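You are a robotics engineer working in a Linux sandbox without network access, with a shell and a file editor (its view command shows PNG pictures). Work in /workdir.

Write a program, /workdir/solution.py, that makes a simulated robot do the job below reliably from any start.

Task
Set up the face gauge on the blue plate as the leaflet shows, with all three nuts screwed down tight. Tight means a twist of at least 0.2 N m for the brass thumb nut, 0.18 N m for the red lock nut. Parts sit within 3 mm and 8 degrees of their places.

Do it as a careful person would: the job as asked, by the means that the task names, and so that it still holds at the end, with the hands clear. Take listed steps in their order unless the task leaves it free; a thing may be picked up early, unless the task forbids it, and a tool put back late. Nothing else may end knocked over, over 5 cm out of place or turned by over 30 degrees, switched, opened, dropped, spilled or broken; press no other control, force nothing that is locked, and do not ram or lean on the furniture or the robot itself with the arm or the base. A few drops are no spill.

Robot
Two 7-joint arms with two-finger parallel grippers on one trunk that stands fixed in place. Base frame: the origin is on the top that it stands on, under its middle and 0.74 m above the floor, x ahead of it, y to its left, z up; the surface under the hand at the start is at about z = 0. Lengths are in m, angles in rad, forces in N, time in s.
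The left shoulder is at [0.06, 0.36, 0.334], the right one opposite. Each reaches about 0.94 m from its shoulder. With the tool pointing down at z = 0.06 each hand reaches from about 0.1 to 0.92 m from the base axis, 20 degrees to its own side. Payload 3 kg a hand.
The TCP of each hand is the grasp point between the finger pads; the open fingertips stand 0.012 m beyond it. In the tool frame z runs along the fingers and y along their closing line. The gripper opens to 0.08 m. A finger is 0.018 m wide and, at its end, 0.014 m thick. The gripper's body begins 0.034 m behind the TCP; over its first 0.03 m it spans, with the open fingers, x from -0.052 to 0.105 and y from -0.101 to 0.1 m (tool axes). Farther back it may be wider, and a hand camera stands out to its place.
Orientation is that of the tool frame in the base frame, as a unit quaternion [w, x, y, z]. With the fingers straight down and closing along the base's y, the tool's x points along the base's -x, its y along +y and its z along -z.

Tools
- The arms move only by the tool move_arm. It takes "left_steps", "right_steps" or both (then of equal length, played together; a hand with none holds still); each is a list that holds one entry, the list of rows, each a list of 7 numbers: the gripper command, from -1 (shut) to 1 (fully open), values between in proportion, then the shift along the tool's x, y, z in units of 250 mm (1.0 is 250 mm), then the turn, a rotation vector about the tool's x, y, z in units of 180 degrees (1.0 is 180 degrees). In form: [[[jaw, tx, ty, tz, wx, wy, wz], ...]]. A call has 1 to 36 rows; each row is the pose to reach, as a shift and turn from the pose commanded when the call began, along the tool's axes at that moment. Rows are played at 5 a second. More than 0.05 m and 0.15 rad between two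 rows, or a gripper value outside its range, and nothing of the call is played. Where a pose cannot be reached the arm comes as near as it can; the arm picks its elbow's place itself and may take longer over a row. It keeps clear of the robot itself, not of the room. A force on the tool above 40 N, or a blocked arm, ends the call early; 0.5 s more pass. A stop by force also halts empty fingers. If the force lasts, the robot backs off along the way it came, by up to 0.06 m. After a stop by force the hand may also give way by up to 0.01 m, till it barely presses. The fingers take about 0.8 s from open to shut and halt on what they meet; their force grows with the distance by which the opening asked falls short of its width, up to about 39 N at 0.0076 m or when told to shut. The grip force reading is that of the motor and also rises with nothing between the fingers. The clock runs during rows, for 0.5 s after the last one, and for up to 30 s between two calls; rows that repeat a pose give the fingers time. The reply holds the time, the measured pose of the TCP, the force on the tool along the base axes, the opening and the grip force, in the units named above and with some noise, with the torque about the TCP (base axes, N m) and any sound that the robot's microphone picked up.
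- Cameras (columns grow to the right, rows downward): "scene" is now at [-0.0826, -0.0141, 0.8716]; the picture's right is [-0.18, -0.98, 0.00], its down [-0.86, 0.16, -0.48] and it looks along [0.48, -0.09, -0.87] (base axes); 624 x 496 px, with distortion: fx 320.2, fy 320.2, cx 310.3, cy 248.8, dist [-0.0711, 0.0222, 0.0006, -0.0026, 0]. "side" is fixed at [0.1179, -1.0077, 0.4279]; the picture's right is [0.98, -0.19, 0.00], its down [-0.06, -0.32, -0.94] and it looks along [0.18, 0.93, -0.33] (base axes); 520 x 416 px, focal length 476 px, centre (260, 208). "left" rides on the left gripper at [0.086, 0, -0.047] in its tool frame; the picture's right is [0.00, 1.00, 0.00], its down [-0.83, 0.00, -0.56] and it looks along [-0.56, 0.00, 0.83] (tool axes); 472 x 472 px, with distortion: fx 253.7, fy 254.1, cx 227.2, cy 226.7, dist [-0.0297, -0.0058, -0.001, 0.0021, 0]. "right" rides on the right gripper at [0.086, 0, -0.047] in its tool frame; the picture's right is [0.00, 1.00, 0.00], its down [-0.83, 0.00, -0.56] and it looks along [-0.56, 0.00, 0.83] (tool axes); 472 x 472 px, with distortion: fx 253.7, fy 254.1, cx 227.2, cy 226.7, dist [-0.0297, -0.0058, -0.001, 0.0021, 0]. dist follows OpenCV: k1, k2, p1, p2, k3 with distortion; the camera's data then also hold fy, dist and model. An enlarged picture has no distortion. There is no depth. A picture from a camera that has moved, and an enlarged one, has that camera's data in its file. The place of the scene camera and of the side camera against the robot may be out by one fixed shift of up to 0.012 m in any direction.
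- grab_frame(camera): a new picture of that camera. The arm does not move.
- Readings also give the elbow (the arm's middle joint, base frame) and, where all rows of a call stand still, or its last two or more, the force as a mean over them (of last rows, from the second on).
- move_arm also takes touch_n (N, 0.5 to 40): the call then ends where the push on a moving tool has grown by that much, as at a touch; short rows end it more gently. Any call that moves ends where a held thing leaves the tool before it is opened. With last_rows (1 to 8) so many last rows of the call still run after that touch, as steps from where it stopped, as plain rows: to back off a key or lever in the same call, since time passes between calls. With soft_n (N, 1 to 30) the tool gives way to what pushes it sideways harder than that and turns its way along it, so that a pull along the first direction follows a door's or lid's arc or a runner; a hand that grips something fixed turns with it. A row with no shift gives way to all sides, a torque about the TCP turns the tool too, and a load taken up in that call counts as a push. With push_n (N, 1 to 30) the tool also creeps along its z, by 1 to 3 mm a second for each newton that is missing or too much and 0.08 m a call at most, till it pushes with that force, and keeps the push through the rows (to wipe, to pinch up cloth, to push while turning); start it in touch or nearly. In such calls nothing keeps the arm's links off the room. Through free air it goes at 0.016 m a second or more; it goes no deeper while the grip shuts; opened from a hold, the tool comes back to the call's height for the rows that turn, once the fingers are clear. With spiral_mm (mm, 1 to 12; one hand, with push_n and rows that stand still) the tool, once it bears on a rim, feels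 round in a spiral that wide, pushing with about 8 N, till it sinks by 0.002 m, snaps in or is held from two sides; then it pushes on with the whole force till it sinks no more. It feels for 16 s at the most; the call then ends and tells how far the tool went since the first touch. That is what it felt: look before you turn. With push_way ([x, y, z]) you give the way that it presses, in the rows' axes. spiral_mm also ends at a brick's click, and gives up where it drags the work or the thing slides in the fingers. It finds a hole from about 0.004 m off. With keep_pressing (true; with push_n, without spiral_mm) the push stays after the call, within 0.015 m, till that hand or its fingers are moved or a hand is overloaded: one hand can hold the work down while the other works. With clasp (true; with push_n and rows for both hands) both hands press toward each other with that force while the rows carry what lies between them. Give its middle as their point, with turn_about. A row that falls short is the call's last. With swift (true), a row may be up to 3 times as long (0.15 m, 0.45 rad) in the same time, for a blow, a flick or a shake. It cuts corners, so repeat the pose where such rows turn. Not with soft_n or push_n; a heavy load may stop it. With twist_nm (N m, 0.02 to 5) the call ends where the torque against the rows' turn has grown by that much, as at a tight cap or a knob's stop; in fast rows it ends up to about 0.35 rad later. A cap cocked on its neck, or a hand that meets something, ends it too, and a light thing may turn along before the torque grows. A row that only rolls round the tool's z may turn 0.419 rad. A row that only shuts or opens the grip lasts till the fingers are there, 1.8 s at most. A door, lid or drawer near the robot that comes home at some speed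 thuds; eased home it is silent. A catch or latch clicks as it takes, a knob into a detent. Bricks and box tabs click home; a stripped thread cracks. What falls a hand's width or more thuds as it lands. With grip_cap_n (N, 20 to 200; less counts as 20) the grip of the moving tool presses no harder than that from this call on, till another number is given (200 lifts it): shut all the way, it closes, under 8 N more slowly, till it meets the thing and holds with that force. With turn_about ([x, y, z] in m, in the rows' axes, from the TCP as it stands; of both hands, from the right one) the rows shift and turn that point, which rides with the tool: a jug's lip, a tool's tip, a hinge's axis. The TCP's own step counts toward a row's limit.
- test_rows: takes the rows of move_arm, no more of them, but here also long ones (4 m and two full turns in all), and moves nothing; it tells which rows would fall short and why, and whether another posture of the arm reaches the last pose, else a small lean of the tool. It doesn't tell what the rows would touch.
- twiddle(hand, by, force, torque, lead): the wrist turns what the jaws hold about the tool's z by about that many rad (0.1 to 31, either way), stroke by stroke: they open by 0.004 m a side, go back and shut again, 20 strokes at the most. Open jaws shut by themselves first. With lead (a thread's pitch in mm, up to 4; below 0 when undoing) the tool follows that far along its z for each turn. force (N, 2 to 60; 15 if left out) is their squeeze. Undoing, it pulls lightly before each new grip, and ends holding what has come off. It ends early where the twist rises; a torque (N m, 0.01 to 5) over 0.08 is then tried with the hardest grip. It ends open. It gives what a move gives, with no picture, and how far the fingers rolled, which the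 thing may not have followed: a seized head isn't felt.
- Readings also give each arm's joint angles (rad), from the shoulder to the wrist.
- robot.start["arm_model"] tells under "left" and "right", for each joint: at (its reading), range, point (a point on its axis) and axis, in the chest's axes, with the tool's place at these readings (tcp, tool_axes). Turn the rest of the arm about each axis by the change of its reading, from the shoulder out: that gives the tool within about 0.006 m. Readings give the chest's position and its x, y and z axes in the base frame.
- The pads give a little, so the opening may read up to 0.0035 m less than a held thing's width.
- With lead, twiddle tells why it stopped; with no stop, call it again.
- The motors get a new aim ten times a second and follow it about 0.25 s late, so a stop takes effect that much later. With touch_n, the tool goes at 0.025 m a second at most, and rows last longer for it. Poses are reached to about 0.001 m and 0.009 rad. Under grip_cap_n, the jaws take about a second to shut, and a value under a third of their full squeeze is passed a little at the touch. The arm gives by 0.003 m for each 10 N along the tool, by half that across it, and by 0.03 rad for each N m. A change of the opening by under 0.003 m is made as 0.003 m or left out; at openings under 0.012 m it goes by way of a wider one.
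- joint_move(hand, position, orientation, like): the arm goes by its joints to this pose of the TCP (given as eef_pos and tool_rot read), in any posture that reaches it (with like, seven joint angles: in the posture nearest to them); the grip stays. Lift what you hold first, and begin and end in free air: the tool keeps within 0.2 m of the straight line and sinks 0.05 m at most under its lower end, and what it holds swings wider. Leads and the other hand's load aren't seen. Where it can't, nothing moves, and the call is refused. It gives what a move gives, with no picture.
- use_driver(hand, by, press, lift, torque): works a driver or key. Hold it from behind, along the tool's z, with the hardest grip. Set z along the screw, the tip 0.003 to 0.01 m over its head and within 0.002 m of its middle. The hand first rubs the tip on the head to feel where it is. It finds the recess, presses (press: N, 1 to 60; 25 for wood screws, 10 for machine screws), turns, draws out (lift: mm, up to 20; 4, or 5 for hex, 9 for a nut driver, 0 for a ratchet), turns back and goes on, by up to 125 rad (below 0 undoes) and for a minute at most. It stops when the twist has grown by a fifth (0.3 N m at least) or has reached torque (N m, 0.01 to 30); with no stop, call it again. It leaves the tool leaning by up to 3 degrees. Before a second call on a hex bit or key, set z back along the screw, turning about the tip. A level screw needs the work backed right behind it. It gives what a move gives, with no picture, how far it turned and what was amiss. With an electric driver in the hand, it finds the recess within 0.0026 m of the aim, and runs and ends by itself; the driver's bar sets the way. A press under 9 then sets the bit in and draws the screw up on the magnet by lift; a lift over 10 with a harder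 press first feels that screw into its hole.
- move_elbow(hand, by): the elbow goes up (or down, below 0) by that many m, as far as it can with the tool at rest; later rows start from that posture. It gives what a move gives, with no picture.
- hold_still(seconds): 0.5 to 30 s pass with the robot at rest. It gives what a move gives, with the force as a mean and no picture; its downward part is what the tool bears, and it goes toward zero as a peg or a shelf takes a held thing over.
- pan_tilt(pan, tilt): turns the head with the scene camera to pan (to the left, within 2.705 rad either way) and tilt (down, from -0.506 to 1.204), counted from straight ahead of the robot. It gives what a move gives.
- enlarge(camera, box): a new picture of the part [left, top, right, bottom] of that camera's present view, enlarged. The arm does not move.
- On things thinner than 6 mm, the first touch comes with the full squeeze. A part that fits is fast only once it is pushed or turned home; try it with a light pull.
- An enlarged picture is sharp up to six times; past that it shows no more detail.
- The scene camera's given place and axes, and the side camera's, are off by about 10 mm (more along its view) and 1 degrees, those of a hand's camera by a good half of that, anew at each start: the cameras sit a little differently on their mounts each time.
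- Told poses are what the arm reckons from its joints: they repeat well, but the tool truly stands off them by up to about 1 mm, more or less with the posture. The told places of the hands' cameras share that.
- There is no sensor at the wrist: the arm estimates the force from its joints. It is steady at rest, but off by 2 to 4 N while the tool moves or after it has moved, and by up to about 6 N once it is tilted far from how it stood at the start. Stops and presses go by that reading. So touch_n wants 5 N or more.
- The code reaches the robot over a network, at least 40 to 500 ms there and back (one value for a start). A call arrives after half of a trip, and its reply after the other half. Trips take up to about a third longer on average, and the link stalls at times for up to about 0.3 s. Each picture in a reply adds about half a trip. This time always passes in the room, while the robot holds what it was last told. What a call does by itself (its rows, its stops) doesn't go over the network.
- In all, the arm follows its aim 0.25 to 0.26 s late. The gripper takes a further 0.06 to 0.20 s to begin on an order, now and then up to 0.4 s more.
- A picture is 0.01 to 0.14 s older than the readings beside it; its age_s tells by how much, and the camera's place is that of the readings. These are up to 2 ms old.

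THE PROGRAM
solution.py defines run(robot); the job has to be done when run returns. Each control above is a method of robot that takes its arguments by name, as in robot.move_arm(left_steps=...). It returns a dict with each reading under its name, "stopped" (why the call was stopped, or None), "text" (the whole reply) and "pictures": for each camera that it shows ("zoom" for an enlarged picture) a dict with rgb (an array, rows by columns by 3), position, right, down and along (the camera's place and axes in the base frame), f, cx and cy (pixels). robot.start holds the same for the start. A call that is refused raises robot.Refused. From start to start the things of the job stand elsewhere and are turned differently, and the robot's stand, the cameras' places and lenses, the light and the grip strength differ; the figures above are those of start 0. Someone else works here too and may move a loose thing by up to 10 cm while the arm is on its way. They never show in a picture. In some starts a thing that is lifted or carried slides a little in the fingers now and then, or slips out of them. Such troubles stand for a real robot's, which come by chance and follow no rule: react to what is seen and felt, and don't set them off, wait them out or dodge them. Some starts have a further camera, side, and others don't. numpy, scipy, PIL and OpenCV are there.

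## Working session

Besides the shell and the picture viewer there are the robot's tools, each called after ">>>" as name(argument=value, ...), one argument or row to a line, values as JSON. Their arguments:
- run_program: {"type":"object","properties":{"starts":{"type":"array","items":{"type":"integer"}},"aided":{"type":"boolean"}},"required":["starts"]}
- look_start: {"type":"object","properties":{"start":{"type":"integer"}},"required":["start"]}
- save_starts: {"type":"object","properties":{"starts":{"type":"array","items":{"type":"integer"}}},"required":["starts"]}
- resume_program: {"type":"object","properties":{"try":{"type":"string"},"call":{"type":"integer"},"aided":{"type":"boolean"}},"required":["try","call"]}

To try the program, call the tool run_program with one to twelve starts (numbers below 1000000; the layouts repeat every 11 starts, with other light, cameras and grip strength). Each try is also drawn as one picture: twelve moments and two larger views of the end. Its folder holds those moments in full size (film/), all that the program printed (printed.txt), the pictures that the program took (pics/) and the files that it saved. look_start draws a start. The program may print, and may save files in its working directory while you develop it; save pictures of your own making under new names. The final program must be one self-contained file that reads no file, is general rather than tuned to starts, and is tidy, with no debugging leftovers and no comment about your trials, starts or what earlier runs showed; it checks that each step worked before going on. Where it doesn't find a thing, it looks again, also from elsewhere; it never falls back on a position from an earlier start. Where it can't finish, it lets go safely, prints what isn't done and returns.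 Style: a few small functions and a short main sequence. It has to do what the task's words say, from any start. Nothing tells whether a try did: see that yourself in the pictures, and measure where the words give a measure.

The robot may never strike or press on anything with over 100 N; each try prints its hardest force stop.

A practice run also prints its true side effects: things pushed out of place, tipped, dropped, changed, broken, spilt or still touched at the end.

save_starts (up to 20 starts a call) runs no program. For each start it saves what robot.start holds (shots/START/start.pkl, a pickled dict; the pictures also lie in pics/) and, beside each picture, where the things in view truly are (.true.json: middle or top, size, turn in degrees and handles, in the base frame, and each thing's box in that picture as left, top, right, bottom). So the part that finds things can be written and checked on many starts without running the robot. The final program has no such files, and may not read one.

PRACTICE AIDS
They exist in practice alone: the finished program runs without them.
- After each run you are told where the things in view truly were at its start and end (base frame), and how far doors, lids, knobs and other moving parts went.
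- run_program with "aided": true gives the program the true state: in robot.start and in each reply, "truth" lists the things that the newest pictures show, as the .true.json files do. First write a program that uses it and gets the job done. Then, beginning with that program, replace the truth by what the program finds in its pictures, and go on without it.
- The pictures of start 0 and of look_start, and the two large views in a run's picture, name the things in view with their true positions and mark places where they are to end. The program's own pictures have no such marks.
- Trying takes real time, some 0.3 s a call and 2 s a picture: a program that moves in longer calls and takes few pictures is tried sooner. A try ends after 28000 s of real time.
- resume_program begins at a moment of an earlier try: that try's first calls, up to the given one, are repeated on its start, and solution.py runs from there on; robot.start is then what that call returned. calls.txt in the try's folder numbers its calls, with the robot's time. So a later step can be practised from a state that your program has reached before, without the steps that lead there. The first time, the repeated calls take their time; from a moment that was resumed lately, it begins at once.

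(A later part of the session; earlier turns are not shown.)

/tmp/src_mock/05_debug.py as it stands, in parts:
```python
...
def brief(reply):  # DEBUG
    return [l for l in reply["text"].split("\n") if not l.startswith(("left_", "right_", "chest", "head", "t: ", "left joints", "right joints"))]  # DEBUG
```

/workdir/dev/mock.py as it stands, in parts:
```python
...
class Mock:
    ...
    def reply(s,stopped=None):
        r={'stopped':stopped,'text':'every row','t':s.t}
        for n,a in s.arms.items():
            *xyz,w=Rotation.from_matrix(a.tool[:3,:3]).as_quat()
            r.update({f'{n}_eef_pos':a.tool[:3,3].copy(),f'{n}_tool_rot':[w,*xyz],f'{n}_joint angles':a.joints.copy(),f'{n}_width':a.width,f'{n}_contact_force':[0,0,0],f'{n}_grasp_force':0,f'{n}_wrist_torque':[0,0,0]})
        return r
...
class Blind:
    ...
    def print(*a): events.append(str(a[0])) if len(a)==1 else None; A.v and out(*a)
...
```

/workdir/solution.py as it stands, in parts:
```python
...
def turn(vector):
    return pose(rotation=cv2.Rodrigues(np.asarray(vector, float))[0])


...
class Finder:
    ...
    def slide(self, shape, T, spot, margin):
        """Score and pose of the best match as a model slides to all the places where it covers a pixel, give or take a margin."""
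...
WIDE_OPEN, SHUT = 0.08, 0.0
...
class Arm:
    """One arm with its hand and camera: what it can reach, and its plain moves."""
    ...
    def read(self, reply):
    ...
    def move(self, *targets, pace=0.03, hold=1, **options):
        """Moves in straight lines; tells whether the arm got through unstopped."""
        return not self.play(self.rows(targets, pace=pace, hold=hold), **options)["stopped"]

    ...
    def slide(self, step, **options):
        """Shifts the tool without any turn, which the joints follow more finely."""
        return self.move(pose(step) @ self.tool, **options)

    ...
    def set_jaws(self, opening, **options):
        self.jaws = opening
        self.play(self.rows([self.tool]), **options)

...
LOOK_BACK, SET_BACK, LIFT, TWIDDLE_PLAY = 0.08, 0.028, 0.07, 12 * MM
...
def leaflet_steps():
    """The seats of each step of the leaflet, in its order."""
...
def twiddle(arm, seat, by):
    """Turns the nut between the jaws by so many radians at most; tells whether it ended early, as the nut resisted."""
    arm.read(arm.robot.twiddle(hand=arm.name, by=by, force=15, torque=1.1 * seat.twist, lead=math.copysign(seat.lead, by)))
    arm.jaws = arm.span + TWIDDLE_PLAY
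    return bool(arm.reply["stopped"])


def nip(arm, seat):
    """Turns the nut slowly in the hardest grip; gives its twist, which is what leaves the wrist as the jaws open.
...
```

View /workdir/runs/041_start7008/film.png

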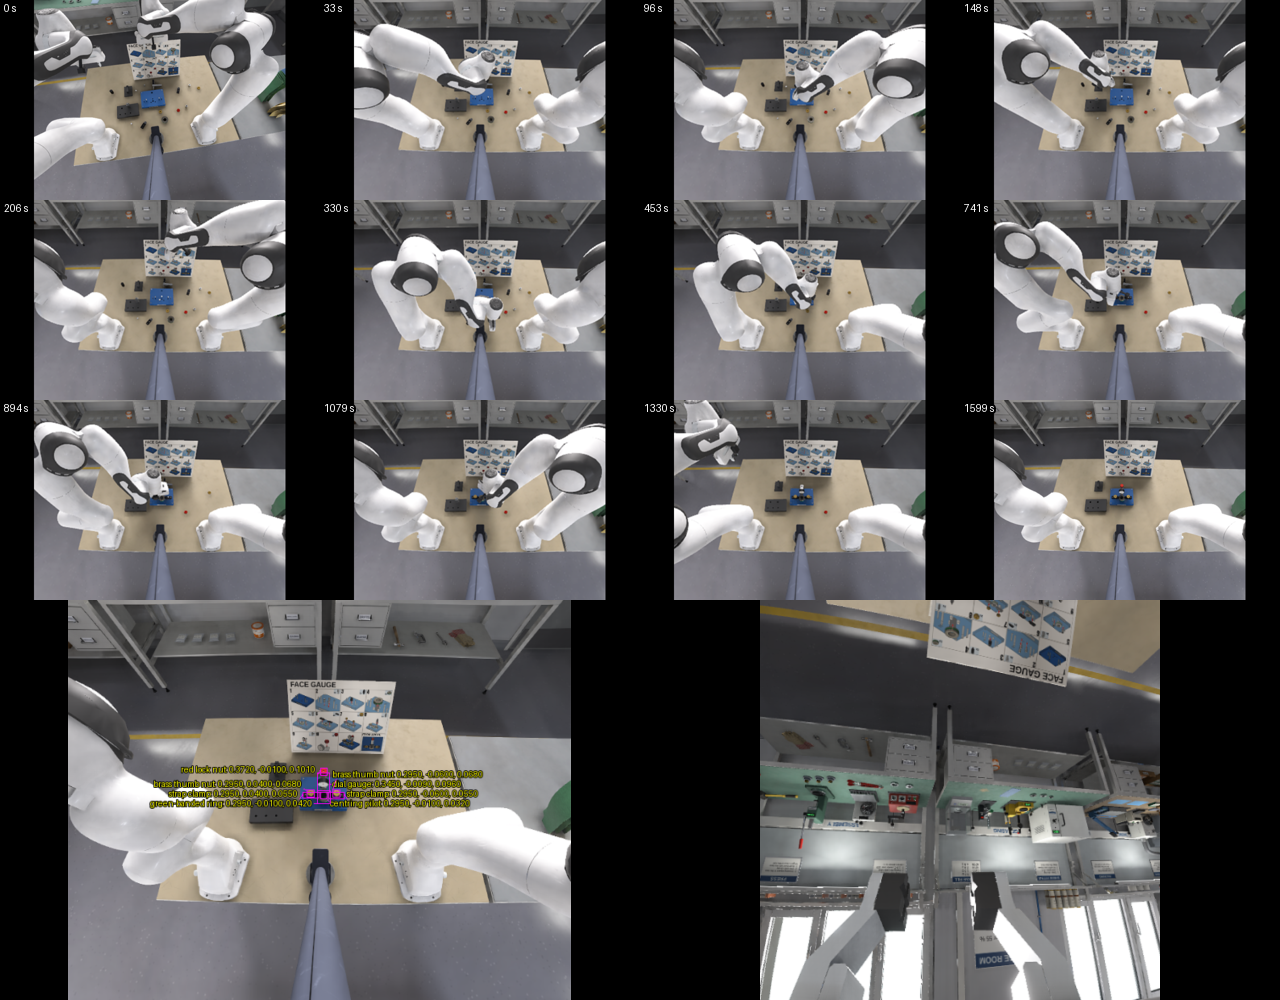

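```bash
cd /workdir && sed -n 368,412p runs/041_start7008/calls.txt | cut -c1-220; echo
```

```text
368 672.5 s move_arm
369 673.6 s move_arm
370 674.8 s move_arm
371 675.9 s move_arm
372 677.6 s move_arm
373 741.1 s twiddle
374 742.3 s move_arm
375 803.9 s twiddle
376 805.0 s move_arm
377 829.7 s twiddle
378 830.9 s move_arm
379 831.1 s test_rows
380 832.9 s move_arm
381 834.4 s move_arm
382 836.7 s move_arm
383 838.1 s move_arm
384 838.4 s test_rows
385 840.1 s move_arm
386 841.7 s move_arm
387 844.6 s move_arm
388 845.9 s move_arm
389 846.1 s test_rows
390 847.9 s move_arm
391 849.5 s move_arm
392 852.2 s move_arm
393 853.6 s move_arm
394 853.8 s test_rows
395 855.6 s move_arm
396 857.1 s move_arm
397 859.8 s move_arm
398 861.2 s move_arm
399 861.4 s test_rows
400 863.2 s move_arm
401 864.7 s move_arm
402 867.5 s move_arm
403 868.8 s move_arm
404 869.1 s test_rows
405 870.9 s move_arm
406 872.4 s move_arm
407 875.5 s move_arm
408 877.1 s move_arm
409 877.4 s test_rows
410 879.1 s move_arm
411 880.5 s move_arm
412 883.7 s move_arm
```

```bash
cd /workdir && cat runs/040_start6007/printed.txt | cut -c1-260 | head -80; cat build.py
```

```text
import glob,sys
final='final' in sys.argv
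extra=[a for a in sys.argv[1:] if a.endswith('.py')]
code=''.join(open(f).read() for f in sorted(glob.glob('/workdir/src/*.py'))+extra)
if final:
    code=''.join(l for l in code.splitlines(True) if '# DEBUG' not in l)
    import re; code=re.sub(r'\n{4,}','\n\n\n',code)
compile(code,'solution.py','exec'); open('/workdir/solution.py','w').write(code); print(len(code.splitlines()),'lines')
```

```bash
cd /workdir; ls runs/038_start6007 runs/039_start6007 runs/040_start6007; for r in 038 039 040; do echo == $r; cut -c1-250 runs/${r}_start6007/log.txt | head -90; done; ls dev/exp*.py; cat dev/exp14.py; cat dev/exp15.py 2>/dev/null
```

```text
runs/038_start6007:
calls.txt
film
film.png
log.txt
pics
printed.txt
solution.py

runs/039_start6007:
calls.txt
film
film.png
log.txt
pics
printed.txt
solution.py

runs/040_start6007:
calls.txt
film
film.png
log.txt
pics
printed.txt
solution.py
== 038
[ 664|  2] left [0.2955, 0.0391, 0.0842] 26.8 0.0252
[ 753|  2] tw 31 0.05 15 [0.2951, 0.0397, 0.0816] 0.35 ['fingers rolled: 6.213', 'strokes: 11'] [-90.0, 91.0, 27.0, 122.0]
[ 844|  2] tw 31 0.05 15 [0.2947, 0.04, 0.0818] 0.46 ['fingers rolled: 6.248', 'strokes: 11'] [-90.0, 91.0, 31.0, 122.0]
[ 948|  2] tw 31 0.05 15 [0.295, 0.0396, 0.0809] 0.57 ['fingers rolled: 6.248', 'strokes: 11'] [-90.0, 91.0, 36.0, 122.0]
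[1007|  2] tw 31 0.05 15 [0.2949, 0.0397, 0.0804] -1.82 ['fingers rolled: 5.777', 'strokes: 6', 'stopped: the twist at the wrist rose to the torque asked for'] [-90.0, 91.0, 75.0, 122.0]
[1020|  2] tw -1 1 60 [0.2949, 0.0397, 0.0806] -0.92 ['fingers rolled: -0.995', 'strokes: 1'] [-90.0, 91.0, 133.0, 122.0]
[1041|  2] tw 2.6 0.1 15 [0.2947, 0.0394, 0.0802] -3.17 ['fingers rolled: 2.601', 'strokes: 2'] [-90.0, 91.0, -16.0, 122.0]
[1055|  2] tw -1 1 60 [0.2951, 0.0396, 0.0803] -2.29 ['fingers rolled: -0.995', 'strokes: 1'] [-90.0, 91.0, 42.0, 122.0]
[1088|  2] tw 2.6 0.15 15 [0.2948, 0.04, 0.0811] -2.69 ['fingers rolled: 2.601', 'strokes: 2'] [-90.0, 91.0, -106.0, 122.0]
[1104|  2] tw -1 1 60 [0.2948, 0.0399, 0.0812] -1.84 ['fingers rolled: -0.995', 'strokes: 1'] [-90.0, 91.0, -49.0, 122.0]
[1141|  2] tw 2.6 0.2 15 [0.2951, 0.0409, 0.0802] -2.24 ['fingers rolled: 2.601', 'strokes: 3'] [-90.0, 91.0, 163.0, 122.0]
[1156|  3] tw -1 1 60 [0.2946, 0.0397, 0.0803] -1.36 ['fingers rolled: -0.995', 'strokes: 1'] [-90.0, 91.0, -140.0, 122.0]
[1192|  3] tw 2.6 0.22 15 [0.2944, 0.0397, 0.081] -1.78 ['fingers rolled: 2.601', 'strokes: 3'] [-90.0, 91.0, 72.0, 122.0]
[1209|  3] tw -1 1 60 [0.2945, 0.0396, 0.0811] -0.91 ['fingers rolled: -0.995', 'strokes: 1'] [-90.0, 91.0, 129.0, 122.0]
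[1230|  3] tw 2.6 0.25 15 [0.2947, 0.0401, 0.0803] -3.17 ['fingers rolled: 2.601', 'strokes: 2'] [-90.0, 91.0, -19.0, 122.0]
[1245|  3] tw -1 1 60 [0.2944, 0.0399, 0.0804] -2.28 ['fingers rolled: -0.995', 'strokes: 1'] [-90.0, 91.0, 38.0, 122.0]
[1276|  3] tw 2.6 0.3 15 [0.2947, 0.0399, 0.0803] -2.7 ['fingers rolled: 2.601', 'strokes: 2'] [-90.0, 91.0, -110.0, 122.0]
[1291|  3] nip 0.05 0.6 None (26.8, 0.0248) [-0.16, 0.23, -0.04] [1.4, 2.3, 0.8] [] [-90.0, 91.0, -142.0, 122.0]
[1310|  3] nip 0.05 0.6 None (26.7, 0.0248) [-0.08, 0.15, -0.02] [1.5, 0.5, -0.4] [] [-90.0, 91.0, -173.0, 122.0]
[1322|  3] nip 0.4 0.8 None (27.3, 0.0252) [-0.18, 0.09, 0.1] [1.7, 2.0, 1.1] [] [-90.0, 91.0, 141.0, 122.0]
[1342|  3] nip 0.02 0.4 None (26.0, 0.0252) [-0.23, 0.15, 0.06] [1.7, 1.0, 1.0] [] [-90.0, 91.0, 118.0, 122.0]
[1359|  3] nip 0.05 0.6 0.004 (27.2, 0.0252) [-0.12, 0.32, 0.08] [-0.1, 1.2, 1.3] [] [-90.0, 91.0, 84.0, 122.0]
[1378|  3] nip 0.05 0.6 -0.004 (27.1, 0.0252) [-0.1, 0.13, 0.14] [3.3, 0.4, -0.2] [] [-90.0, 91.0, 50.0, 122.0]
[1399|  3] dz -0.003 0.05 0.6 None (27.3, 0.0248) [-0.29, 0.16, 0.14] [0.7, 1.8, 1.0] [] [-90.0, 91.0, 15.0, 122.0]
[1419|  3] dz 0.003 0.05 0.6 None (27.2, 0.0245) [-0.24, 0.15, -0.1] [2.4, 0.8, 0.7] [] [-90.0, 90.0, 5.0, 122.0]
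[1438|  3] tw -1 1 60 [0.2962, 0.0395, 0.0813] -1.83 ['fingers rolled: -0.995', 'strokes: 1'] [-90.0, 90.0, 62.0, 122.0]
[1473|  3] tw 2.6 0.2 60 [0.2951, 0.0396, 0.0803] -1.79 ['fingers rolled: 0.733', 'strokes: 2', 'stopped: the twist at the wrist rose to the torque asked for'] [-90.0, 90.0, 9.0, 122.0]
[1489|  3] tw -1 1 60 [0.295, 0.0399, 0.0803] -0.91 ['fingers rolled: -0.995', 'strokes: 1'] [-90.0, 90.0, 67.0, 122.0]
[1530|  3] tw 2.6 0.2 15 [0.295, 0.0394, 0.0817] -2.82 ['fingers rolled: 2.601', 'strokes: 3'] [-90.0, 90.0, 10.0, 122.0]
[1544|  3] nip 0.05 0.6 None (27.2, 0.0245) [-0.11, 0.16, -0.1] [0.8, -0.6, 0.7] [] [-90.0, 90.0, 5.0, 122.0]
== 039
[  95|  2] tw 31 0.22 15 [0.295, 0.0401, 0.0796] -3.43 ['fingers rolled: 19.897', 'strokes: 7'] [-32.0]
[ 193|  2] tw 31 0.22 15 [0.295, 0.0398, 0.0787] -3.36 ['fingers rolled: 15.708', 'strokes: 6'] [149.0]
[ 259|  2] tw 5 0.22 15 [0.2952, 0.0396, 0.0779] -2.44 ['fingers rolled: 2.967', 'strokes: 4', 'stopped: the twist at the wrist rose to the torque asked for'] [3.0]
[ 261|  2] joint -2.438 -1.192
[ 285|  2] first 0.05 1.0 (26.9, 0.0252) [0.2, -0.1, 0.6] None end 0.22 still 0.13 (bias -0.13 -0.13) [2.0]
[ 302|  2] undone [3.0]
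[ 312|  2] curve -0.88 end 0.01 still -0.01 (bias 0.04 0.04) [3.0]
[ 323|  2] curve -0.941 end 0.02 still -0.05 (bias 0.12 0.12) [3.0]
[ 336|  2] curve -0.99 end 0.11 still -0.01 (bias 0.02 0.02) [3.0]
[ 348|  2] curve -1.028 end 0.29 still 0.22 (bias 0.09 0.09) [3.0]
[ 360|  2] curve -1.089 end 0.34 still 0.20 (bias 0.14 0.14) [2.0]
[ 371|  2] curve -1.148 end 0.24 still 0.12 (bias 0.17 0.17) [2.0]
[ 383|  2] curve -1.199 end 0.15 still 0.07 (bias 0.04 0.04) [2.0]
[ 394|  2] curve -1.246 end 0.18 still 0.07 (bias 0.02 0.01) [1.0]
[ 405|  2] curve -1.299 end 0.22 still 0.19 (bias 0.06 0.06) [1.0]
[ 416|  2] curve -1.351 end 0.07 still 0.01 (bias -0.04 -0.04) [1.0]
[ 427|  2] curve -1.403 end 0.05 still -0.01 (bias -0.14 -0.15) [1.0]
[ 437|  2] curve -1.457 end 0.14 still 0.07 (bias -0.07 -0.07) [1.0]
[ 449|  2] curve -1.511 end 0.21 still 0.14 (bias -0.14 -0.13) [1.0]
[ 461|  2] curve -1.56 end 0.30 still 0.21 (bias 0.01 0.01) [1.0]
[ 497|  2] plain 0.05 1.0 (27.2, 0.0252) [5.3, -0.9, 1.1] None end 0.20 still 0.06 (bias -0.11 -0.11) [1.0]
[ 519|  2] again 0.05 1.0 (26.4, 0.0252) [1.2, 1.5, -0.1] None end 0.24 still 0.17 (bias -0.09 -0.08) [0.0]
[ 544|  2] again 0.05 1.0 (26.6, 0.0252) [-0.7, 1.0, -0.9] None end 0.22 still 0.18 (bias -0.06 -0.05) [-1.0]
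[ 588|  2] slow 0.02 0.7 (26.9, 0.0252) [2.2, 1.2, 0.8] None end 0.08 still -0.06 (bias -0.02 -0.02) [-1.0]
[ 615|  3] brisk 0.12 1.2 (26.9, 0.0248) [0.1, 0.3, -0.6] None end 0.19 still 0.07 (bias 0.03 0.02) [-1.0]
[ 647|  3] fast 0.4 1.6 (27.2, 0.0252) [1.0, 1.3, -0.1] None end -0.08 still -0.11 (bias 0.11 0.11) [-1.0]
[ 685|  3] dz -0.002 0.05 1.0 (26.9, 0.0252) [0.5, 1.0, -0.3] None end 0.25 still 0.13 (bias -0.02 -0.02) [-2.0]
[ 722|  3] dz 0.002 0.05 1.0 (26.8, 0.0252) [1.4, 1.3, 1.8] None end 0.23 still 0.24 (bias 0.01 0.01) [-2.0]
[ 758|  3] dz 0.004 0.05 1.0 (26.7, 0.0252) [3.5, 0.8, -1.1] None end 0.30 still 0.26 (bias 0.01 0.01) [-2.0]
[ 794|  3] dz 0.006 0.05 1.0 (26.9, 0.0248) [-1.4, 3.3, 0.1] None end 0.29 still 0.21 (bias 0.12 0.11) [-2.0]
[ 833|  3] off 0.003 0.05 1.0 (27.3, 0.0252) [0.3, -0.8, 0.6] None end 0.32 still 0.13 (bias -0.05 -0.05) [-3.0]
[ 872|  3] off -0.003 0.05 1.0 (27.1, 0.0252) [1.1, 1.4, 1.4] None end 0.22 still 0.24 (bias 0.05 0.05) [-3.0]
[ 904|  3] off 0.006 0.05 1.0 (27.2, 0.0252) [0.3, 1.3, 0.7] None end 0.04 still 0.03 (bias -0.09 -0.09) [-3.0]
[ 944|  3] push x 0.05 1.0 (26.8, 0.0248) [-1.9, -1.4, 1.0] None end 0.29 still 0.02 (bias 0.07 0.07) [-4.0]
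[ 985|  3] push y 0.05 1.0 (27.2, 0.0248) [0.6, 3.8, 2.0] None end 0.28 still 0.19 (bias 0.1 0.1) [-4.0]
[1022|  3] push z 0.05 1.0 (27.4, 0.0248) [-0.3, 2.9, 8.4] None end 0.29 still 0.18 (bias 0.0 0.0) [-4.0]
[1061|  3] tw 2 0.22 60 [0.2953, 0.0399, 0.077] -1.63 ['fingers rolled: 0.384', 'strokes: 2', 'stopped: the twist at the wrist rose to the torque asked for'] [-4.0]
[1097|  3] tw 2 5 60 [0.2949, 0.0401, 0.0773] -2.92 ['fingers rolled: 2.007', 'strokes: 2'] [-4.0]
[1132|  3] tw 2 0.22 15 [0.295, 0.0395, 0.0768] -2.9 ['fingers rolled: 2.007', 'strokes: 2'] [-4.0]
[1160|  3] last 0.05 1.0 (27.0, 0.0248) [0.4, 0.9, 1.3] None end 0.26 still 0.17 (bias 0.03 0.03) [-5.0]
== 040
[  85|  2] twiddle [0.295, 0.0401, 0.0796] [0.9, -0.5, 0.7] -3.428 0.04 ['fingers rolled: 19.897', 'strokes: 7']
[ 173|  2] twiddle [0.2954, 0.0401, 0.0798] [1.1, 0.8, 0.8] -3.367 0.0389 ['fingers rolled: 15.708', 'strokes: 6']
[ 266|  2] twiddle [0.2952, 0.0411, 0.0777] [2.1, 1.4, 0.4] -3.351 0.0392 ['fingers rolled: 15.708', 'strokes: 6']
[ 275|  2] nip -3.288 27.5 None [2.1, 0.4, 0.5]
[ 278|  2]   twist 0.26 [('str', -90.0), ('str', 90.0), ('squ', -88.0), ('bra', 4.0), ('bra', 122.0), ('red', -117.0)]
[ 285|  2] nip -3.234 27.1 None [2.4, 1.2, 0.1]
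[ 288|  2]   twist 0.0498 [('str', -90.0), ('str', 90.0), ('squ', -88.0), ('bra', 4.0), ('bra', 122.0), ('red', -117.0)]
[ 294|  2] nip -3.185 26.9 None [0.9, 0.6, 0.2]
[ 297|  2]   twist -0.0098 [('str', -90.0), ('str', 90.0), ('squ', -88.0), ('bra', 4.0), ('bra', 122.0), ('red', -117.0)]
[ 305|  2] nip -3.124 27.0 None [2.7, -0.9, -0.2]
[ 308|  2]   twist 0.0098 [('str', -90.0), ('str', 90.0), ('squ', -88.0), ('bra', 3.0), ('bra', 122.0), ('red', -117.0)]
[ 316|  2] nip -3.07 26.8 None [1.7, 0.5, 1.5]
[ 319|  2]   twist 0.0401 [('str', -90.0), ('str', 90.0), ('squ', -88.0), ('bra', 3.0), ('bra', 122.0), ('red', -117.0)]
[ 329|  2] nip -3.016 27.0 None [2.1, 0.2, 0.6]
[ 332|  2]   twist 0.0991 [('str', -90.0), ('str', 90.0), ('squ', -88.0), ('bra', 2.0), ('bra', 122.0), ('red', -117.0)]
[ 341|  2] nip -2.964 27.5 None [1.8, 0.5, -0.9]
[ 344|  2]   twist 0.1896 [('str', -90.0), ('str', 90.0), ('squ', -88.0), ('bra', 2.0), ('bra', 122.0), ('red', -117.0)]
[ 352|  2] nip -2.908 27.2 None [0.3, 0.7, 1.6]
[ 355|  2]   twist 0.2299 [('str', -90.0), ('str', 90.0), ('squ', -88.0), ('bra', 1.0), ('bra', 122.0), ('red', -117.0)]
[ 355|  2] RESULT 0.26
[ 362|  2] nip -2.85 26.7 None [1.7, 0.3, -0.3]
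[ 365|  2]   twist 0.24 [('str', -90.0), ('str', 90.0), ('squ', -88.0), ('bra', 1.0), ('bra', 122.0), ('red', -117.0)]
[ 371|  2] nip -2.803 27.0 None [2.3, 1.8, -0.3]
[ 374|  2]   twist 0.0596 [('str', -90.0), ('str', 90.0), ('squ', -88.0), ('bra', 1.0), ('bra', 122.0), ('red', -117.0)]
[ 381|  2] nip -2.747 27.5 None [0.5, -0.1, 0.1]
[ 384|  2]   twist 0.0401 [('str', -90.0), ('str', 90.0), ('squ', -88.0), ('bra', 1.0), ('bra', 122.0), ('red', -117.0)]
[ 391|  2] nip -2.704 26.8 None [-1.7, -0.1, -0.4]
[ 393|  2]   twist 0.0706 [('str', -90.0), ('str', 90.0), ('squ', -88.0), ('bra', 1.0), ('bra', 122.0), ('red', -117.0)]
[ 401|  2] nip -2.651 26.9 None [1.1, -2.7, 0.5]
[ 403|  2]   twist 0.0997 [('str', -90.0), ('str', 90.0), ('squ', -88.0), ('bra', 0.0), ('bra', 122.0), ('red', -117.0)]
[ 411|  2] nip -2.594 26.9 None [-0.3, 0.2, 0.3]
[ 414|  2]   twist 0.1798 [('str', -90.0), ('str', 90.0), ('squ', -88.0), ('bra', 0.0), ('bra', 122.0), ('red', -117.0)]
dev/exp1.py
dev/exp10.py
dev/exp11.py
dev/exp12.py
dev/exp13.py
dev/exp14.py
dev/exp15.py
dev/exp2.py
dev/exp3.py
dev/exp4.py
dev/exp5.py
dev/exp6.py
dev/exp7.py
dev/exp8.py
dev/exp9.py

def run(robot):
    robot.start.update(MODEL)
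    arm = next(Arm(robot, n) for n in ("left", "right") if 0.022 < robot.start[n + "_width"] < 0.028)
    arm.span, arm.jaws, OPEN = 0.0262, SHUT, 0.0342
    centre = np.array([0.295, 0.04, 0])
    tz = lambda: arm.reply[arm.name + "_wrist_torque"][2]
    def nut():
        return [x["yaw"] for x in robot.grab_frame(camera=arm.name).get("truth", []) if "brass" in x["name"]][:1]
    def tw(by, torque, force=15):
        arm.read(robot.twiddle(hand=arm.name, by=by, force=force, torque=torque, lead=math.copysign(1.25, by))); arm.jaws = 0.0382
        log("tw", by, torque, force, arm.tool[:3, 3], round(arm.joints[6], 2), brief(arm.reply), nut())
        return "torque asked" in (arm.reply["stopped"] or "")
    def release():
        a = tz(); arm.read(robot.hold_still(seconds=0.5)); b = tz(); arm.set_jaws(OPEN); c = tz(); arm.read(robot.hold_still(seconds=0.5))
        return f"end {a - tz():.2f} still {b - tz():.2f} (bias {c} {tz()})"
    def spin(total, step, about=0.0, hold=0):
        c, n = shift(x=-about), max(1, round(abs(total) / step))
        if about: rows = arm.rows([arm.tool @ c @ turn(a * Z) @ inverse(c) for a in np.linspace(0, total, n + 1)[1:]], hold=hold)
        else: rows = [[arm.jaws / 0.04 - 1, 0, 0, 0, 0, 0, a / math.pi] for a in np.linspace(0, total, n + 1)[1:].tolist() + [total] * hold]
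        arm.play(rows)
    def home(roll=0.0, dz=0.0):
        arm.set_jaws(OPEN); T = base @ turn(roll * Z) @ shift(z=-dz); arm.move(T); arm.settle(T)
    def undo():
        home(0.2); arm.set_jaws(SHUT); spin(-0.45, 0.1); arm.set_jaws(OPEN)
    def nip(tag, step=0.05, total=1.0, about=0.0, dz=0.0, push=None, fresh=True):
        if fresh: undo()
        home(-total / 2, dz)
        if about: arm.slide(about * arm.tool[:3, 0])
        arm.set_jaws(SHUT); g = arm.reply[arm.name + "_grasp_force"], arm.width
        if push is not None: arm.slide(arm.tool[:3, :3] @ push); about += push[0]
        f = arm.force
        spin(total, step, about)
        log(tag, step, total, g, f, arm.reply["stopped"], release(), nut())
    level = arm.tool[2, 3]; foot = level - 0.0078
    for _ in range(2):
        if tw(31, 0.22): break
        level = max(foot, level - arm.reply["fingers rolled"] / (2 * math.pi) * 1.25 * MM)
        arm.slide((level - arm.tool[2, 3]) * Z)
    tw(5, 0.22)
    j = arm.joints[6]; spin(j + 1.0, 0.3) if True else None
    log("joint", j, arm.joints[6])
    base = pose(centre + foot * Z, arm.tool[:3, :3])
    nip("first", fresh=False)
    undo(); home(-0.4); log("undone", nut())
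    for i in range(14):
        arm.set_jaws(SHUT); spin(0.06, 0.03); log("curve", round(arm.joints[6], 3), release(), nut())
    nip("plain"); nip("again", fresh=False); nip("again", fresh=False)
    nip("slow", 0.02, 0.7); nip("brisk", 0.12, 1.2); nip("fast", 0.4, 1.6)
    for dz in (-0.002, 0.002, 0.004, 0.006): nip(f"dz {dz}", dz=dz)
    for about in (0.003, -0.003, 0.006): nip(f"off {about}", about=about)
    nip("push x", push=np.array([0.0015, 0, 0])); nip("push y", push=np.array([0, 0.002, 0])); nip("push z", push=np.array([0, 0, 0.002]))
    undo(); home(); tw(2, 0.22, 60)
    undo(); home(); tw(2, 5, 60)
    undo(); home(); tw(2, 0.22, 15)
    nip("last", fresh=False)

def run(robot):
    robot.start.update(MODEL)
    arm = next(Arm(robot, n) for n in ("left", "right") if 0.022 < robot.start[n + "_width"] < 0.028)
    arm.span, arm.jaws = 0.0262, SHUT
    seat = leaflet_steps()[5][0]
    log("RESULT", run_down(arm, seat, shift(z=-0.0078) @ arm.tool))
    for _ in range(6): nip(arm, seat)
```

```bash
cd /workdir && sed -n 412,500p runs/041_start7008/calls.txt | awk '{printf "%s:%s:%s  ", $1,$2,$4} END{print ""}'; sed -n 608,669p runs/041_start7008/calls.txt | awk '{printf "%s:%s:%s  ", $1,$2,$4} END{print ""}'; grep -n "twist" src/*.py | cut -c1-200; sed -n '/^class Arm/,/^def /p' src/*.py | head -150
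```

```text
412:883.7:move_arm  413:885.2:move_arm  414:885.5:test_rows  415:887.2:move_arm  416:888.6:move_arm  417:890.9:move_arm  418:892.5:move_arm  419:893.6:move_arm  420:895.0:move_arm  421:896.7:move_arm  422:898.0:hold_still  423:898.2:enlarge  424:899.6:hold_still  425:899.9:enlarge  426:908.0:joint_move  427:910.0:joint_move  428:912.6:joint_move  429:914.5:joint_move  430:915.7:move_arm  431:916.9:hold_still  432:917.1:enlarge  433:919.1:test_rows  434:922.0:move_arm  435:923.2:move_arm  436:924.4:move_arm  437:925.5:move_arm  438:926.6:move_arm  439:929.4:move_arm  440:930.8:move_arm  441:932.1:move_arm  442:933.7:move_arm  443:939.0:joint_move  444:940.8:joint_move  445:943.9:move_arm  446:945.1:hold_still  447:945.3:enlarge  448:946.8:hold_still  449:947.0:enlarge  450:948.6:move_arm  451:949.8:move_arm  452:950.9:move_arm  453:952.0:move_arm  454:953.8:move_arm  455:1016.4:twiddle  456:1017.6:move_arm  457:1078.7:twiddle  458:1079.9:move_arm  459:1115.4:twiddle  460:1116.5:move_arm  461:1116.8:test_rows  462:1118.6:move_arm  463:1120.1:move_arm  464:1123.3:move_arm  465:1124.6:move_arm  466:1124.9:test_rows  467:1126.6:move_arm  468:1128.0:move_arm  469:1131.1:move_arm  470:1132.5:move_arm  471:1132.8:test_rows  472:1134.5:move_arm  473:1135.9:move_arm  474:1138.6:move_arm  475:1140.0:move_arm  476:1140.2:test_rows  477:1141.9:move_arm  478:1143.5:move_arm  479:1146.3:move_arm  480:1147.7:move_arm  481:1147.9:test_rows  482:1149.7:move_arm  483:1151.3:move_arm  484:1154.8:move_arm  485:1156.2:move_arm  486:1156.5:test_rows  487:1158.2:move_arm  488:1159.7:move_arm  489:1162.5:move_arm  490:1163.9:move_arm  491:1164.1:test_rows  492:1165.8:move_arm  493:1167.4:move_arm  494:1170.1:move_arm  495:1171.5:move_arm  496:1171.7:test_rows  497:1173.5:move_arm  498:1175.0:move_arm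  499:1177.8:move_arm  500:1179.3:move_arm  
608:1372.6:move_arm  609:1373.7:move_arm  610:1375.6:move_arm  611:1439.0:twiddle  612:1440.2:move_arm  613:1501.6:twiddle  614:1502.7:move_arm  615:1527.4:twiddle  616:1528.5:move_arm  617:1528.8:test_rows  618:1530.5:move_arm  619:1532.3:move_arm  620:1535.0:move_arm  621:1536.4:move_arm  622:1536.6:test_rows  623:1538.3:move_arm  624:1539.9:move_arm  625:1543.4:move_arm  626:1544.8:move_arm  627:1545.0:test_rows  628:1546.9:move_arm  629:1548.4:move_arm  630:1551.6:move_arm  631:1552.9:move_arm  632:1553.2:test_rows  633:1554.9:move_arm  634:1556.2:move_arm  635:1559.5:move_arm  636:1560.9:move_arm  637:1561.1:test_rows  638:1562.8:move_arm  639:1564.4:move_arm  640:1567.2:move_arm  641:1568.5:move_arm  642:1568.8:test_rows  643:1570.5:move_arm  644:1572.0:move_arm  645:1574.8:move_arm  646:1576.3:move_arm  647:1576.6:test_rows  648:1578.3:move_arm  649:1579.9:move_arm  650:1582.6:move_arm  651:1584.0:move_arm  652:1585.2:move_arm  653:1586.5:move_arm  654:1588.1:move_arm  655:1589.3:hold_still  656:1589.6:enlarge  657:1591.0:hold_still  658:1591.2:enlarge  659:1592.7:hold_still  660:1592.9:enlarge  661:1596.2:joint_move  662:1598.7:joint_move  
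src/40_arms.py:5:# The right arm in modified Denavit-Hartenberg form (a, d, sign of the twist); the left is its mirror image.
src/40_arms.py:29:    for theta, (a, d, twist) in zip(angles.T, LINKS):
src/40_arms.py:32:        T = T @ (shift(x=a) @ turn(twist * math.pi / 2 * X) @ shift(z=d)) @ spin
src/40_arms.py:107:        self.width, self.twist = reply[f"{self.name}_width"], -self.tool[:3, 2] @ reply[f"{self.name}_wrist_torque"]
src/65_seats.py:6:    """Where a part belongs: on the plate or on the column (mm), how deep it goes in, and for a nut its thread and twist."""
src/65_seats.py:8:    def __init__(self, name, x, y, z, depth, yaw=0, on_column=False, lead=0.0, twist=0.0):
src/65_seats.py:10:        self.depth, self.on_column, self.lead, self.twist = depth * MM, on_column, lead, twist
src/65_seats.py:27:            [Seat("brass nut", *stud, 38.4, 13, lead=1.25, twist=0.2) for stud in STUDS],
src/65_seats.py:30:            [Seat("red nut", 0, 0, 72.1, 12.3, on_column=True, lead=1.0, twist=0.18)]]
src/75_taking.py:135:    arm.read(arm.robot.twiddle(hand=arm.name, by=by, force=15, torque=1.1 * seat.twist, lead=math.copysign(seat.lead, by)))
src/75_taking.py:142:    """Turns the nut slowly in the hardest grip; gives its twist, which is what leaves the wrist as the jaws open.
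src/75_taking.py:149:    arm.move(*(arm.tool @ turn(step * Z) for step in np.linspace(0.05, 0.4, 8)), hold=0, twist_nm=3 * seat.twist)
src/75_taking.py:150:    held = arm.twist
src/75_taking.py:153:    log("  twist", held - arm.twist, yaws(arm))  # DEBUG
src/75_taking.py:154:    return held - arm.twist
src/75_taking.py:158:    """Turns the nut down with the fingers level with it, and nips it to half again its twist if the grip allows; gives the twist."""
src/75_taking.py:159:    level, twist = arm.tool[2, 3], 0.0
src/75_taking.py:165:            if (resists or level == goal[2, 3]) and twist < 1.5 * seat.twist:
src/75_taking.py:166:                twist = max(twist, nip(arm, seat))
src/75_taking.py:167:        if twist > seat.twist:
src/75_taking.py:169:    return twist
src/75_taking.py:173:    """Sets the held nut on its thread and screws it down; gives the twist that it bore at the foot of the thread."""
src/75_taking.py:176:    thing, grip, twist, jammed = arm.load, held_grip(arm), 0.0, False
src/75_taking.py:183:        twist = run_down(arm, seat, goal)
src/75_taking.py:187:        if height is None and twist < seat.twist:
src/75_taking.py:190:        if twist > seat.twist and not jammed:
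src/75_taking.py:192:    return 0.0 if jammed else twist
src/90_main.py:30:    undone = [f"a {seat.kind.name} is not {'tight' if seat.thing else 'fitted'}" for seat in seats if seat.borne < seat.twist or not seat.thing]
class Arm:
    """One arm with its hand and camera: what it can reach, and its plain moves."""

    def __init__(self, robot, name):
        self.robot, self.name = robot, name
        model = robot.start["arm_model"][name]
        self.side = 1 if name == "left" else -1
        self.mirror = np.diag([1, -self.side, 1, 1])
        self.foot = shift(*np.add(robot.start["chest position"], model["point"][0]) - 0.333 * Z)
        self.limits = np.array(model["range"])
        self.mount, self.load, self.span, self.jaws = np.eye(4), None, 0.0, WIDE_OPEN
        self.read(robot.start)

    def read(self, reply):
        w, *xyz = reply[f"{self.name}_tool_rot"]
        self.tool = pose(reply[f"{self.name}_eef_pos"], Rotation.from_quat([*xyz, w]).as_matrix())
        self.joints = np.array(reply[f"{self.name}_joint angles"])
        self.width, self.twist = reply[f"{self.name}_width"], -self.tool[:3, 2] @ reply[f"{self.name}_wrist_torque"]
        self.force = np.array(reply[f"{self.name}_contact_force"])  # DEBUG
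        self.reply = reply
        if self.load and self.width < 2.5 * MM:
            thing, self.load = self.load, None
            raise Lost(thing, self.tool[:3, 3], f"the {thing.kind.name} is not in the fingers")
        if self.load and not self.spans(self.span):
            self.span = self.width + MM
            raise Slid(f"the {self.load.kind.name} has slid in the fingers")
        return reply

    def spans(self, width):
        """Whether the jaws stand as they do on a thing of that width; the pads give a little."""
        return width - 4.2 * MM < self.width < width + 2.5 * MM

    def frames(self, joints):
        return self.foot @ self.mirror @ link_frames(joints) @ self.mirror

    def balls(self, joints):
        """Centres of the balls that cover the links and the hand, for rows of joint readings."""
        frames = self.frames(joints)
        local = np.c_[np.vstack([BALLS[:, 1:4] @ self.mirror[:3, :3], HAND_BALLS[:, :3]]), np.ones(len(ALL_RADII))]
        return np.einsum("nbij,bj->nbi", frames[:, ALL_LINKS, :3], local)

    def is_at(self, joints):
        return np.abs(self.joints - joints).max() < 0.3

    def aside(self, point):
        """The posture in which this arm leaves the most room for the other to work at a point."""
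        x, y, _ = point - self.foot[:3, 3]
        return RAISED if math.hypot(x, y) < 0.3 and -self.side * y < 1.8 * x else PARKED

    def slack(self, joints):
        """How far each joint is from the ends of its range."""
        return np.minimum(joints - self.limits[:, 0], self.limits[:, 1] - joints)

    def postures(self, T, rolls=np.linspace(-3.58, 2.02, 113)):
        joints = solve_joints(self.mirror @ inverse(self.foot) @ T @ self.mirror, rolls)
        return joints[self.slack(joints).min(1) > 0.02]

    def strain(self, joints):
        """How awkward postures are: near the ends of the joints, or with the elbow and forearm rolled."""
        cramped = np.square(np.maximum(0.35 - self.slack(joints), 0)).sum(-1)
        return 20 * cramped + np.square(joints) @ [0.05, 0, 0.3, 0, 0.3, 0, 0]

    def follow(self, joints, T):
        """The posture at T that the arm comes to from a posture close by, or None."""
        options = self.postures(T, joints[6] + np.linspace(-0.55, 0.55, 113))
        steps = np.linalg.norm(options - joints, axis=1)
        return options[steps.argmin()] if len(options) and steps.min() < 0.9 else None

    def rows(self, targets, jaws=None, pace=0.03, hold=1):
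        """Rows of move_arm that take the tool through the targets in straight lines."""
        grip = float(np.clip((self.jaws if jaws is None else jaws) / 0.04 - 1, -1, 1))
        rows, last = [], np.zeros(6)
        for T in targets:
            goal = change(np.eye(4), inverse(self.tool) @ T)
            count = max(1, math.ceil(max(np.linalg.norm((goal - last)[:3]) / pace, np.linalg.norm((goal - last)[3:]) / 0.12)))
            rows += [last + (goal - last) * (i + 1) / count for i in range(count)]
            last = goal
        return [[grip, *(row[:3] / 0.25).tolist(), *(row[3:] / math.pi).tolist()] for row in rows + [last] * hold]

    def play(self, rows, **options):
        return self.read(self.robot.move_arm(**{f"{self.name}_steps": [rows]}, **options))

    def move(self, *targets, pace=0.03, hold=1, **options):
        """Moves in straight lines; tells whether the arm got through unstopped."""
        return not self.play(self.rows(targets, pace=pace, hold=hold), **options)["stopped"]

    def can_move(self, *targets):
        return "every row" in self.robot.test_rows(**{f"{self.name}_steps": [self.rows(targets, hold=0)]})["text"]

    def slide(self, step, **options):
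        """Shifts the tool without any turn, which the joints follow more finely."""
        return self.move(pose(step) @ self.tool, **options)

    def settle(self, T, point=(0, 0, 0)):
        """Shifts the tool till a point of its frame is where the pose T would have it."""
        for _ in range(4):
            miss = apply(T, point) - apply(self.tool, point)
            if np.linalg.norm(miss) < 0.35 * MM:
                return
            self.slide(0.8 * miss)

    def set_jaws(self, opening, **options):
        self.jaws = opening
        self.play(self.rows([self.tool]), **options)

    def jump(self, joints):
        """Goes by the joints to a posture; tells whether the robot took the order and got there."""
        T = self.frames(joints)[0, -1]
        *xyz, w = Rotation.from_matrix(T[:3, :3]).as_quat().tolist()
        try:
            self.read(self.robot.joint_move(hand=self.name, position=T[:3, 3].tolist(), orientation=[w, *xyz],
                                            like=joints.tolist()))
        except self.robot.Refused:
            log(self.name, "refused", str(__import__("sys").exception())[:30], self.joints.round(2), joints.round(2))  # DEBUG
            return False
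        if gap(self.tool, T)[0] > 0.003 or self.reply["stopped"] or np.abs(self.joints - joints).max() > 0.15: log(self.name, "jump short", self.reply["stopped"], (change(T, self.tool) / [MM, MM, MM, DEG, DEG, DEG]).round(1), joints.round(2), self.joints.round(2), brief(self.reply))  # DEBUG
        return gap(self.tool, T)[0] < 0.01

    def look(self, points, border=0.01):
        """An enlarged picture of these points by the hand's camera."""
        self.read(self.robot.hold_still(seconds=0.5))
        lens = {**self.robot.start["pictures"][self.name], **camera_data(self.tool @ LENS)}
        box = frame_box(View(self.name, lens, self.mount), points, border)
        picture = self.robot.enlarge(camera=self.name, box=box)["pictures"]["zoom"]
        # The camera's axes are told with more digits than the tool's, so the tool's turn is taken from them.
        self.tool[:3, :3] = View(self.name, picture, self.mount).told[:3, :3] @ LENS[:3, :3].T
        view = View(self.name, {**picture, **camera_data(self.tool @ LENS)}, self.mount)
        view.tool, view.covers = self.tool.copy(), [(fingers(round(self.width, 4)), self.tool.copy())]
        record(view)  # DEBUG
        return view


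ALL_LINKS = np.r_[BALL_LINK, np.full(len(HAND_BALLS), 7)]
ALL_RADII = np.r_[BALL_RADIUS, HAND_BALLS[:, 3]]


@functools.lru_cache(maxsize=64)
def hand_corners(opening):
```

```bash
cd /workdir && grep -n "^MODEL" runs/040_start6007/solution.py | cut -c1-80; grep -l "^MODEL" dev/*.py; grep -n "def yaws" -A4 src/*.py | cut -c1-220; grep -n "def log" -A8 src/*.py | cut -c1-200
cat > dev/exp16.py <<'EOF'

def run(robot):
    robot.start.update(MODEL)
    arm = next(Arm(robot, n) for n in ("left", "right") if 0.035 < robot.start[n + "_width"] < 0.043 and robot.start[n + "_eef_pos"][2] < 0.1)
    arm.span = 0.0262
    arm.jaws = OPEN = arm.span + TWIDDLE_PLAY
    seat = leaflet_steps()[5][0]
    def nut():
        things = [x for x in robot.grab_frame(camera=arm.name).get("truth", []) if "brass" in x["name"]]
        key = next(k for k in things[0] if k in ("middle", "pos", "position", "centre"))
        x = min(things, key=lambda x: np.linalg.norm(np.subtract(x[key], arm.tool[:3, 3])))
        return x["yaw"], x[key][2]
    def tw(by, torque, force=15):
        arm.read(robot.twiddle(hand=arm.name, by=by, force=force, torque=torque, lead=math.copysign(1.25, by))); arm.jaws = OPEN
        log("tw", by, torque, force, arm.tool[:3, 3], round(arm.joints[6], 2), brief(arm.reply), nut())
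    def step(a):
        arm.set_jaws(SHUT); g = arm.reply[arm.name + "_grasp_force"]
        arm.move(arm.tool @ turn(a / 2 * Z), arm.tool @ turn(a * Z), hold=0)
        held = arm.twist; arm.set_jaws(OPEN)
        return round(held - arm.twist, 2), g
    log(arm.name, arm.tool[:3, 3], nut())
    level = arm.tool[2, 3]
    for _ in range(3):
        by = math.radians((nut()[0] - 48) % 360)
        if by > 0.1: tw(by, 0.22)
        arm.slide((level - arm.tool[2, 3]) * Z)
        if arm.joints[6] < -2.2 or arm.joints[6] > 0.8:
            arm.move(arm.tool @ turn((arm.joints[6] + 0.8) * Z * (-1 if arm.name == "right" else 1)))
            log("joint", arm.joints[6])
        best = 0
        for i in range(15):
            t, g = step(0.075); y = nut(); best = max(best, t)
            log("curve", t, g, y, round(arm.joints[6], 2))
            if y[0] < -15: break
        if y[0] > -15: break
    arm.move(arm.tool @ turn(-0.6 * Z))
    for i in range(20):
        nip(arm, seat)
EOF
python - <<'EOF'
import json,glob
f=sorted(glob.glob('/workdir/shots/*/pics/*scene*.true.json'))[0]
d=json.load(open(f)); print(type(d)); print((d if isinstance(d,list) else list(d.values())[0])[0])
EOF
```

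```text
2353:MODEL = {'arm_model': {'left': {'at': [-0.06946, -0.40806, 0.0178, 2.54853,
dev/model.py
src/05_debug.py:13:def yaws(arm):  # DEBUG
src/05_debug.py-14-    return [(x["name"][:3], x["yaw"]) for x in arm.robot.grab_frame(camera=arm.name).get("truth", []) if "nut" in x["name"] or "clamp" in x["name"] or "colu" in x["name"]] if "OFFLINE" not in globals()
src/05_debug.py-15-def brief(reply):  # DEBUG
src/05_debug.py-16-    return [l for l in reply["text"].split("\n") if not l.startswith(("left_", "right_", "chest", "head", "t: ", "left joints", "right joints"))]  # DEBUG
--
src/25_kinds.py:21:    def yaws(self, up):
src/25_kinds.py-22-        if self.order == ROUND and abs(up[2]) > 0.99:
src/25_kinds.py-23-            return [0.0]
src/25_kinds.py-24-        return np.linspace(0, 2 * math.pi, max(16, round(self.shape.radius * 900)), endpoint=False)
src/25_kinds.py-25-
src/05_debug.py:5:def log(*a):  # DEBUG
src/05_debug.py-6-    if "OFFLINE" in globals(): return print(*[np.round(x, 4).tolist() if isinstance(x, (np.ndarray, float, np.floating)) else x for x in a]) if OFFLINE else None  # DEBUG
src/05_debug.py-7-    with open("log.txt", "a") as f: print(f"[{time.time() - T0:4.0f}|{time.process_time():3.0f}]", *[np.round(x, 4).tolist() if isinstance(x, (np.ndarray, float, np.floating)) else x
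src/05_debug.py-8-def record(view):  # DEBUG
src/05_debug.py-9-    RECORD.append(1); view.number = len(RECORD)  # DEBUG
src/05_debug.py-10-    if "OFFLINE" not in globals(): pickle.dump(dict(camera=view.camera, png=cv2.imencode(".png", view.rgb)[1], f=view.f, centre=view.centre, told=view.told, pose=view.pose, tool=get
src/05_debug.py-11-def describe(grip):  # DEBUG
src/05_debug.py-12-    return f"tcp {(grip.tool[:3, 3] / MM).round(1).tolist()} z {grip.tool[:3, 2].round(2).tolist()} x {grip.tool[:3, 0].round(1).tolist()} w {grip.width / MM:.0f} c {grip.cost:.1f}"
src/05_debug.py-13-def yaws(arm):  # DEBUG
<class 'dict'>Traceback (most recent call last):
  File "<stdin>", line 3, in <module>
TypeError: 'float' object is not subscriptable
```

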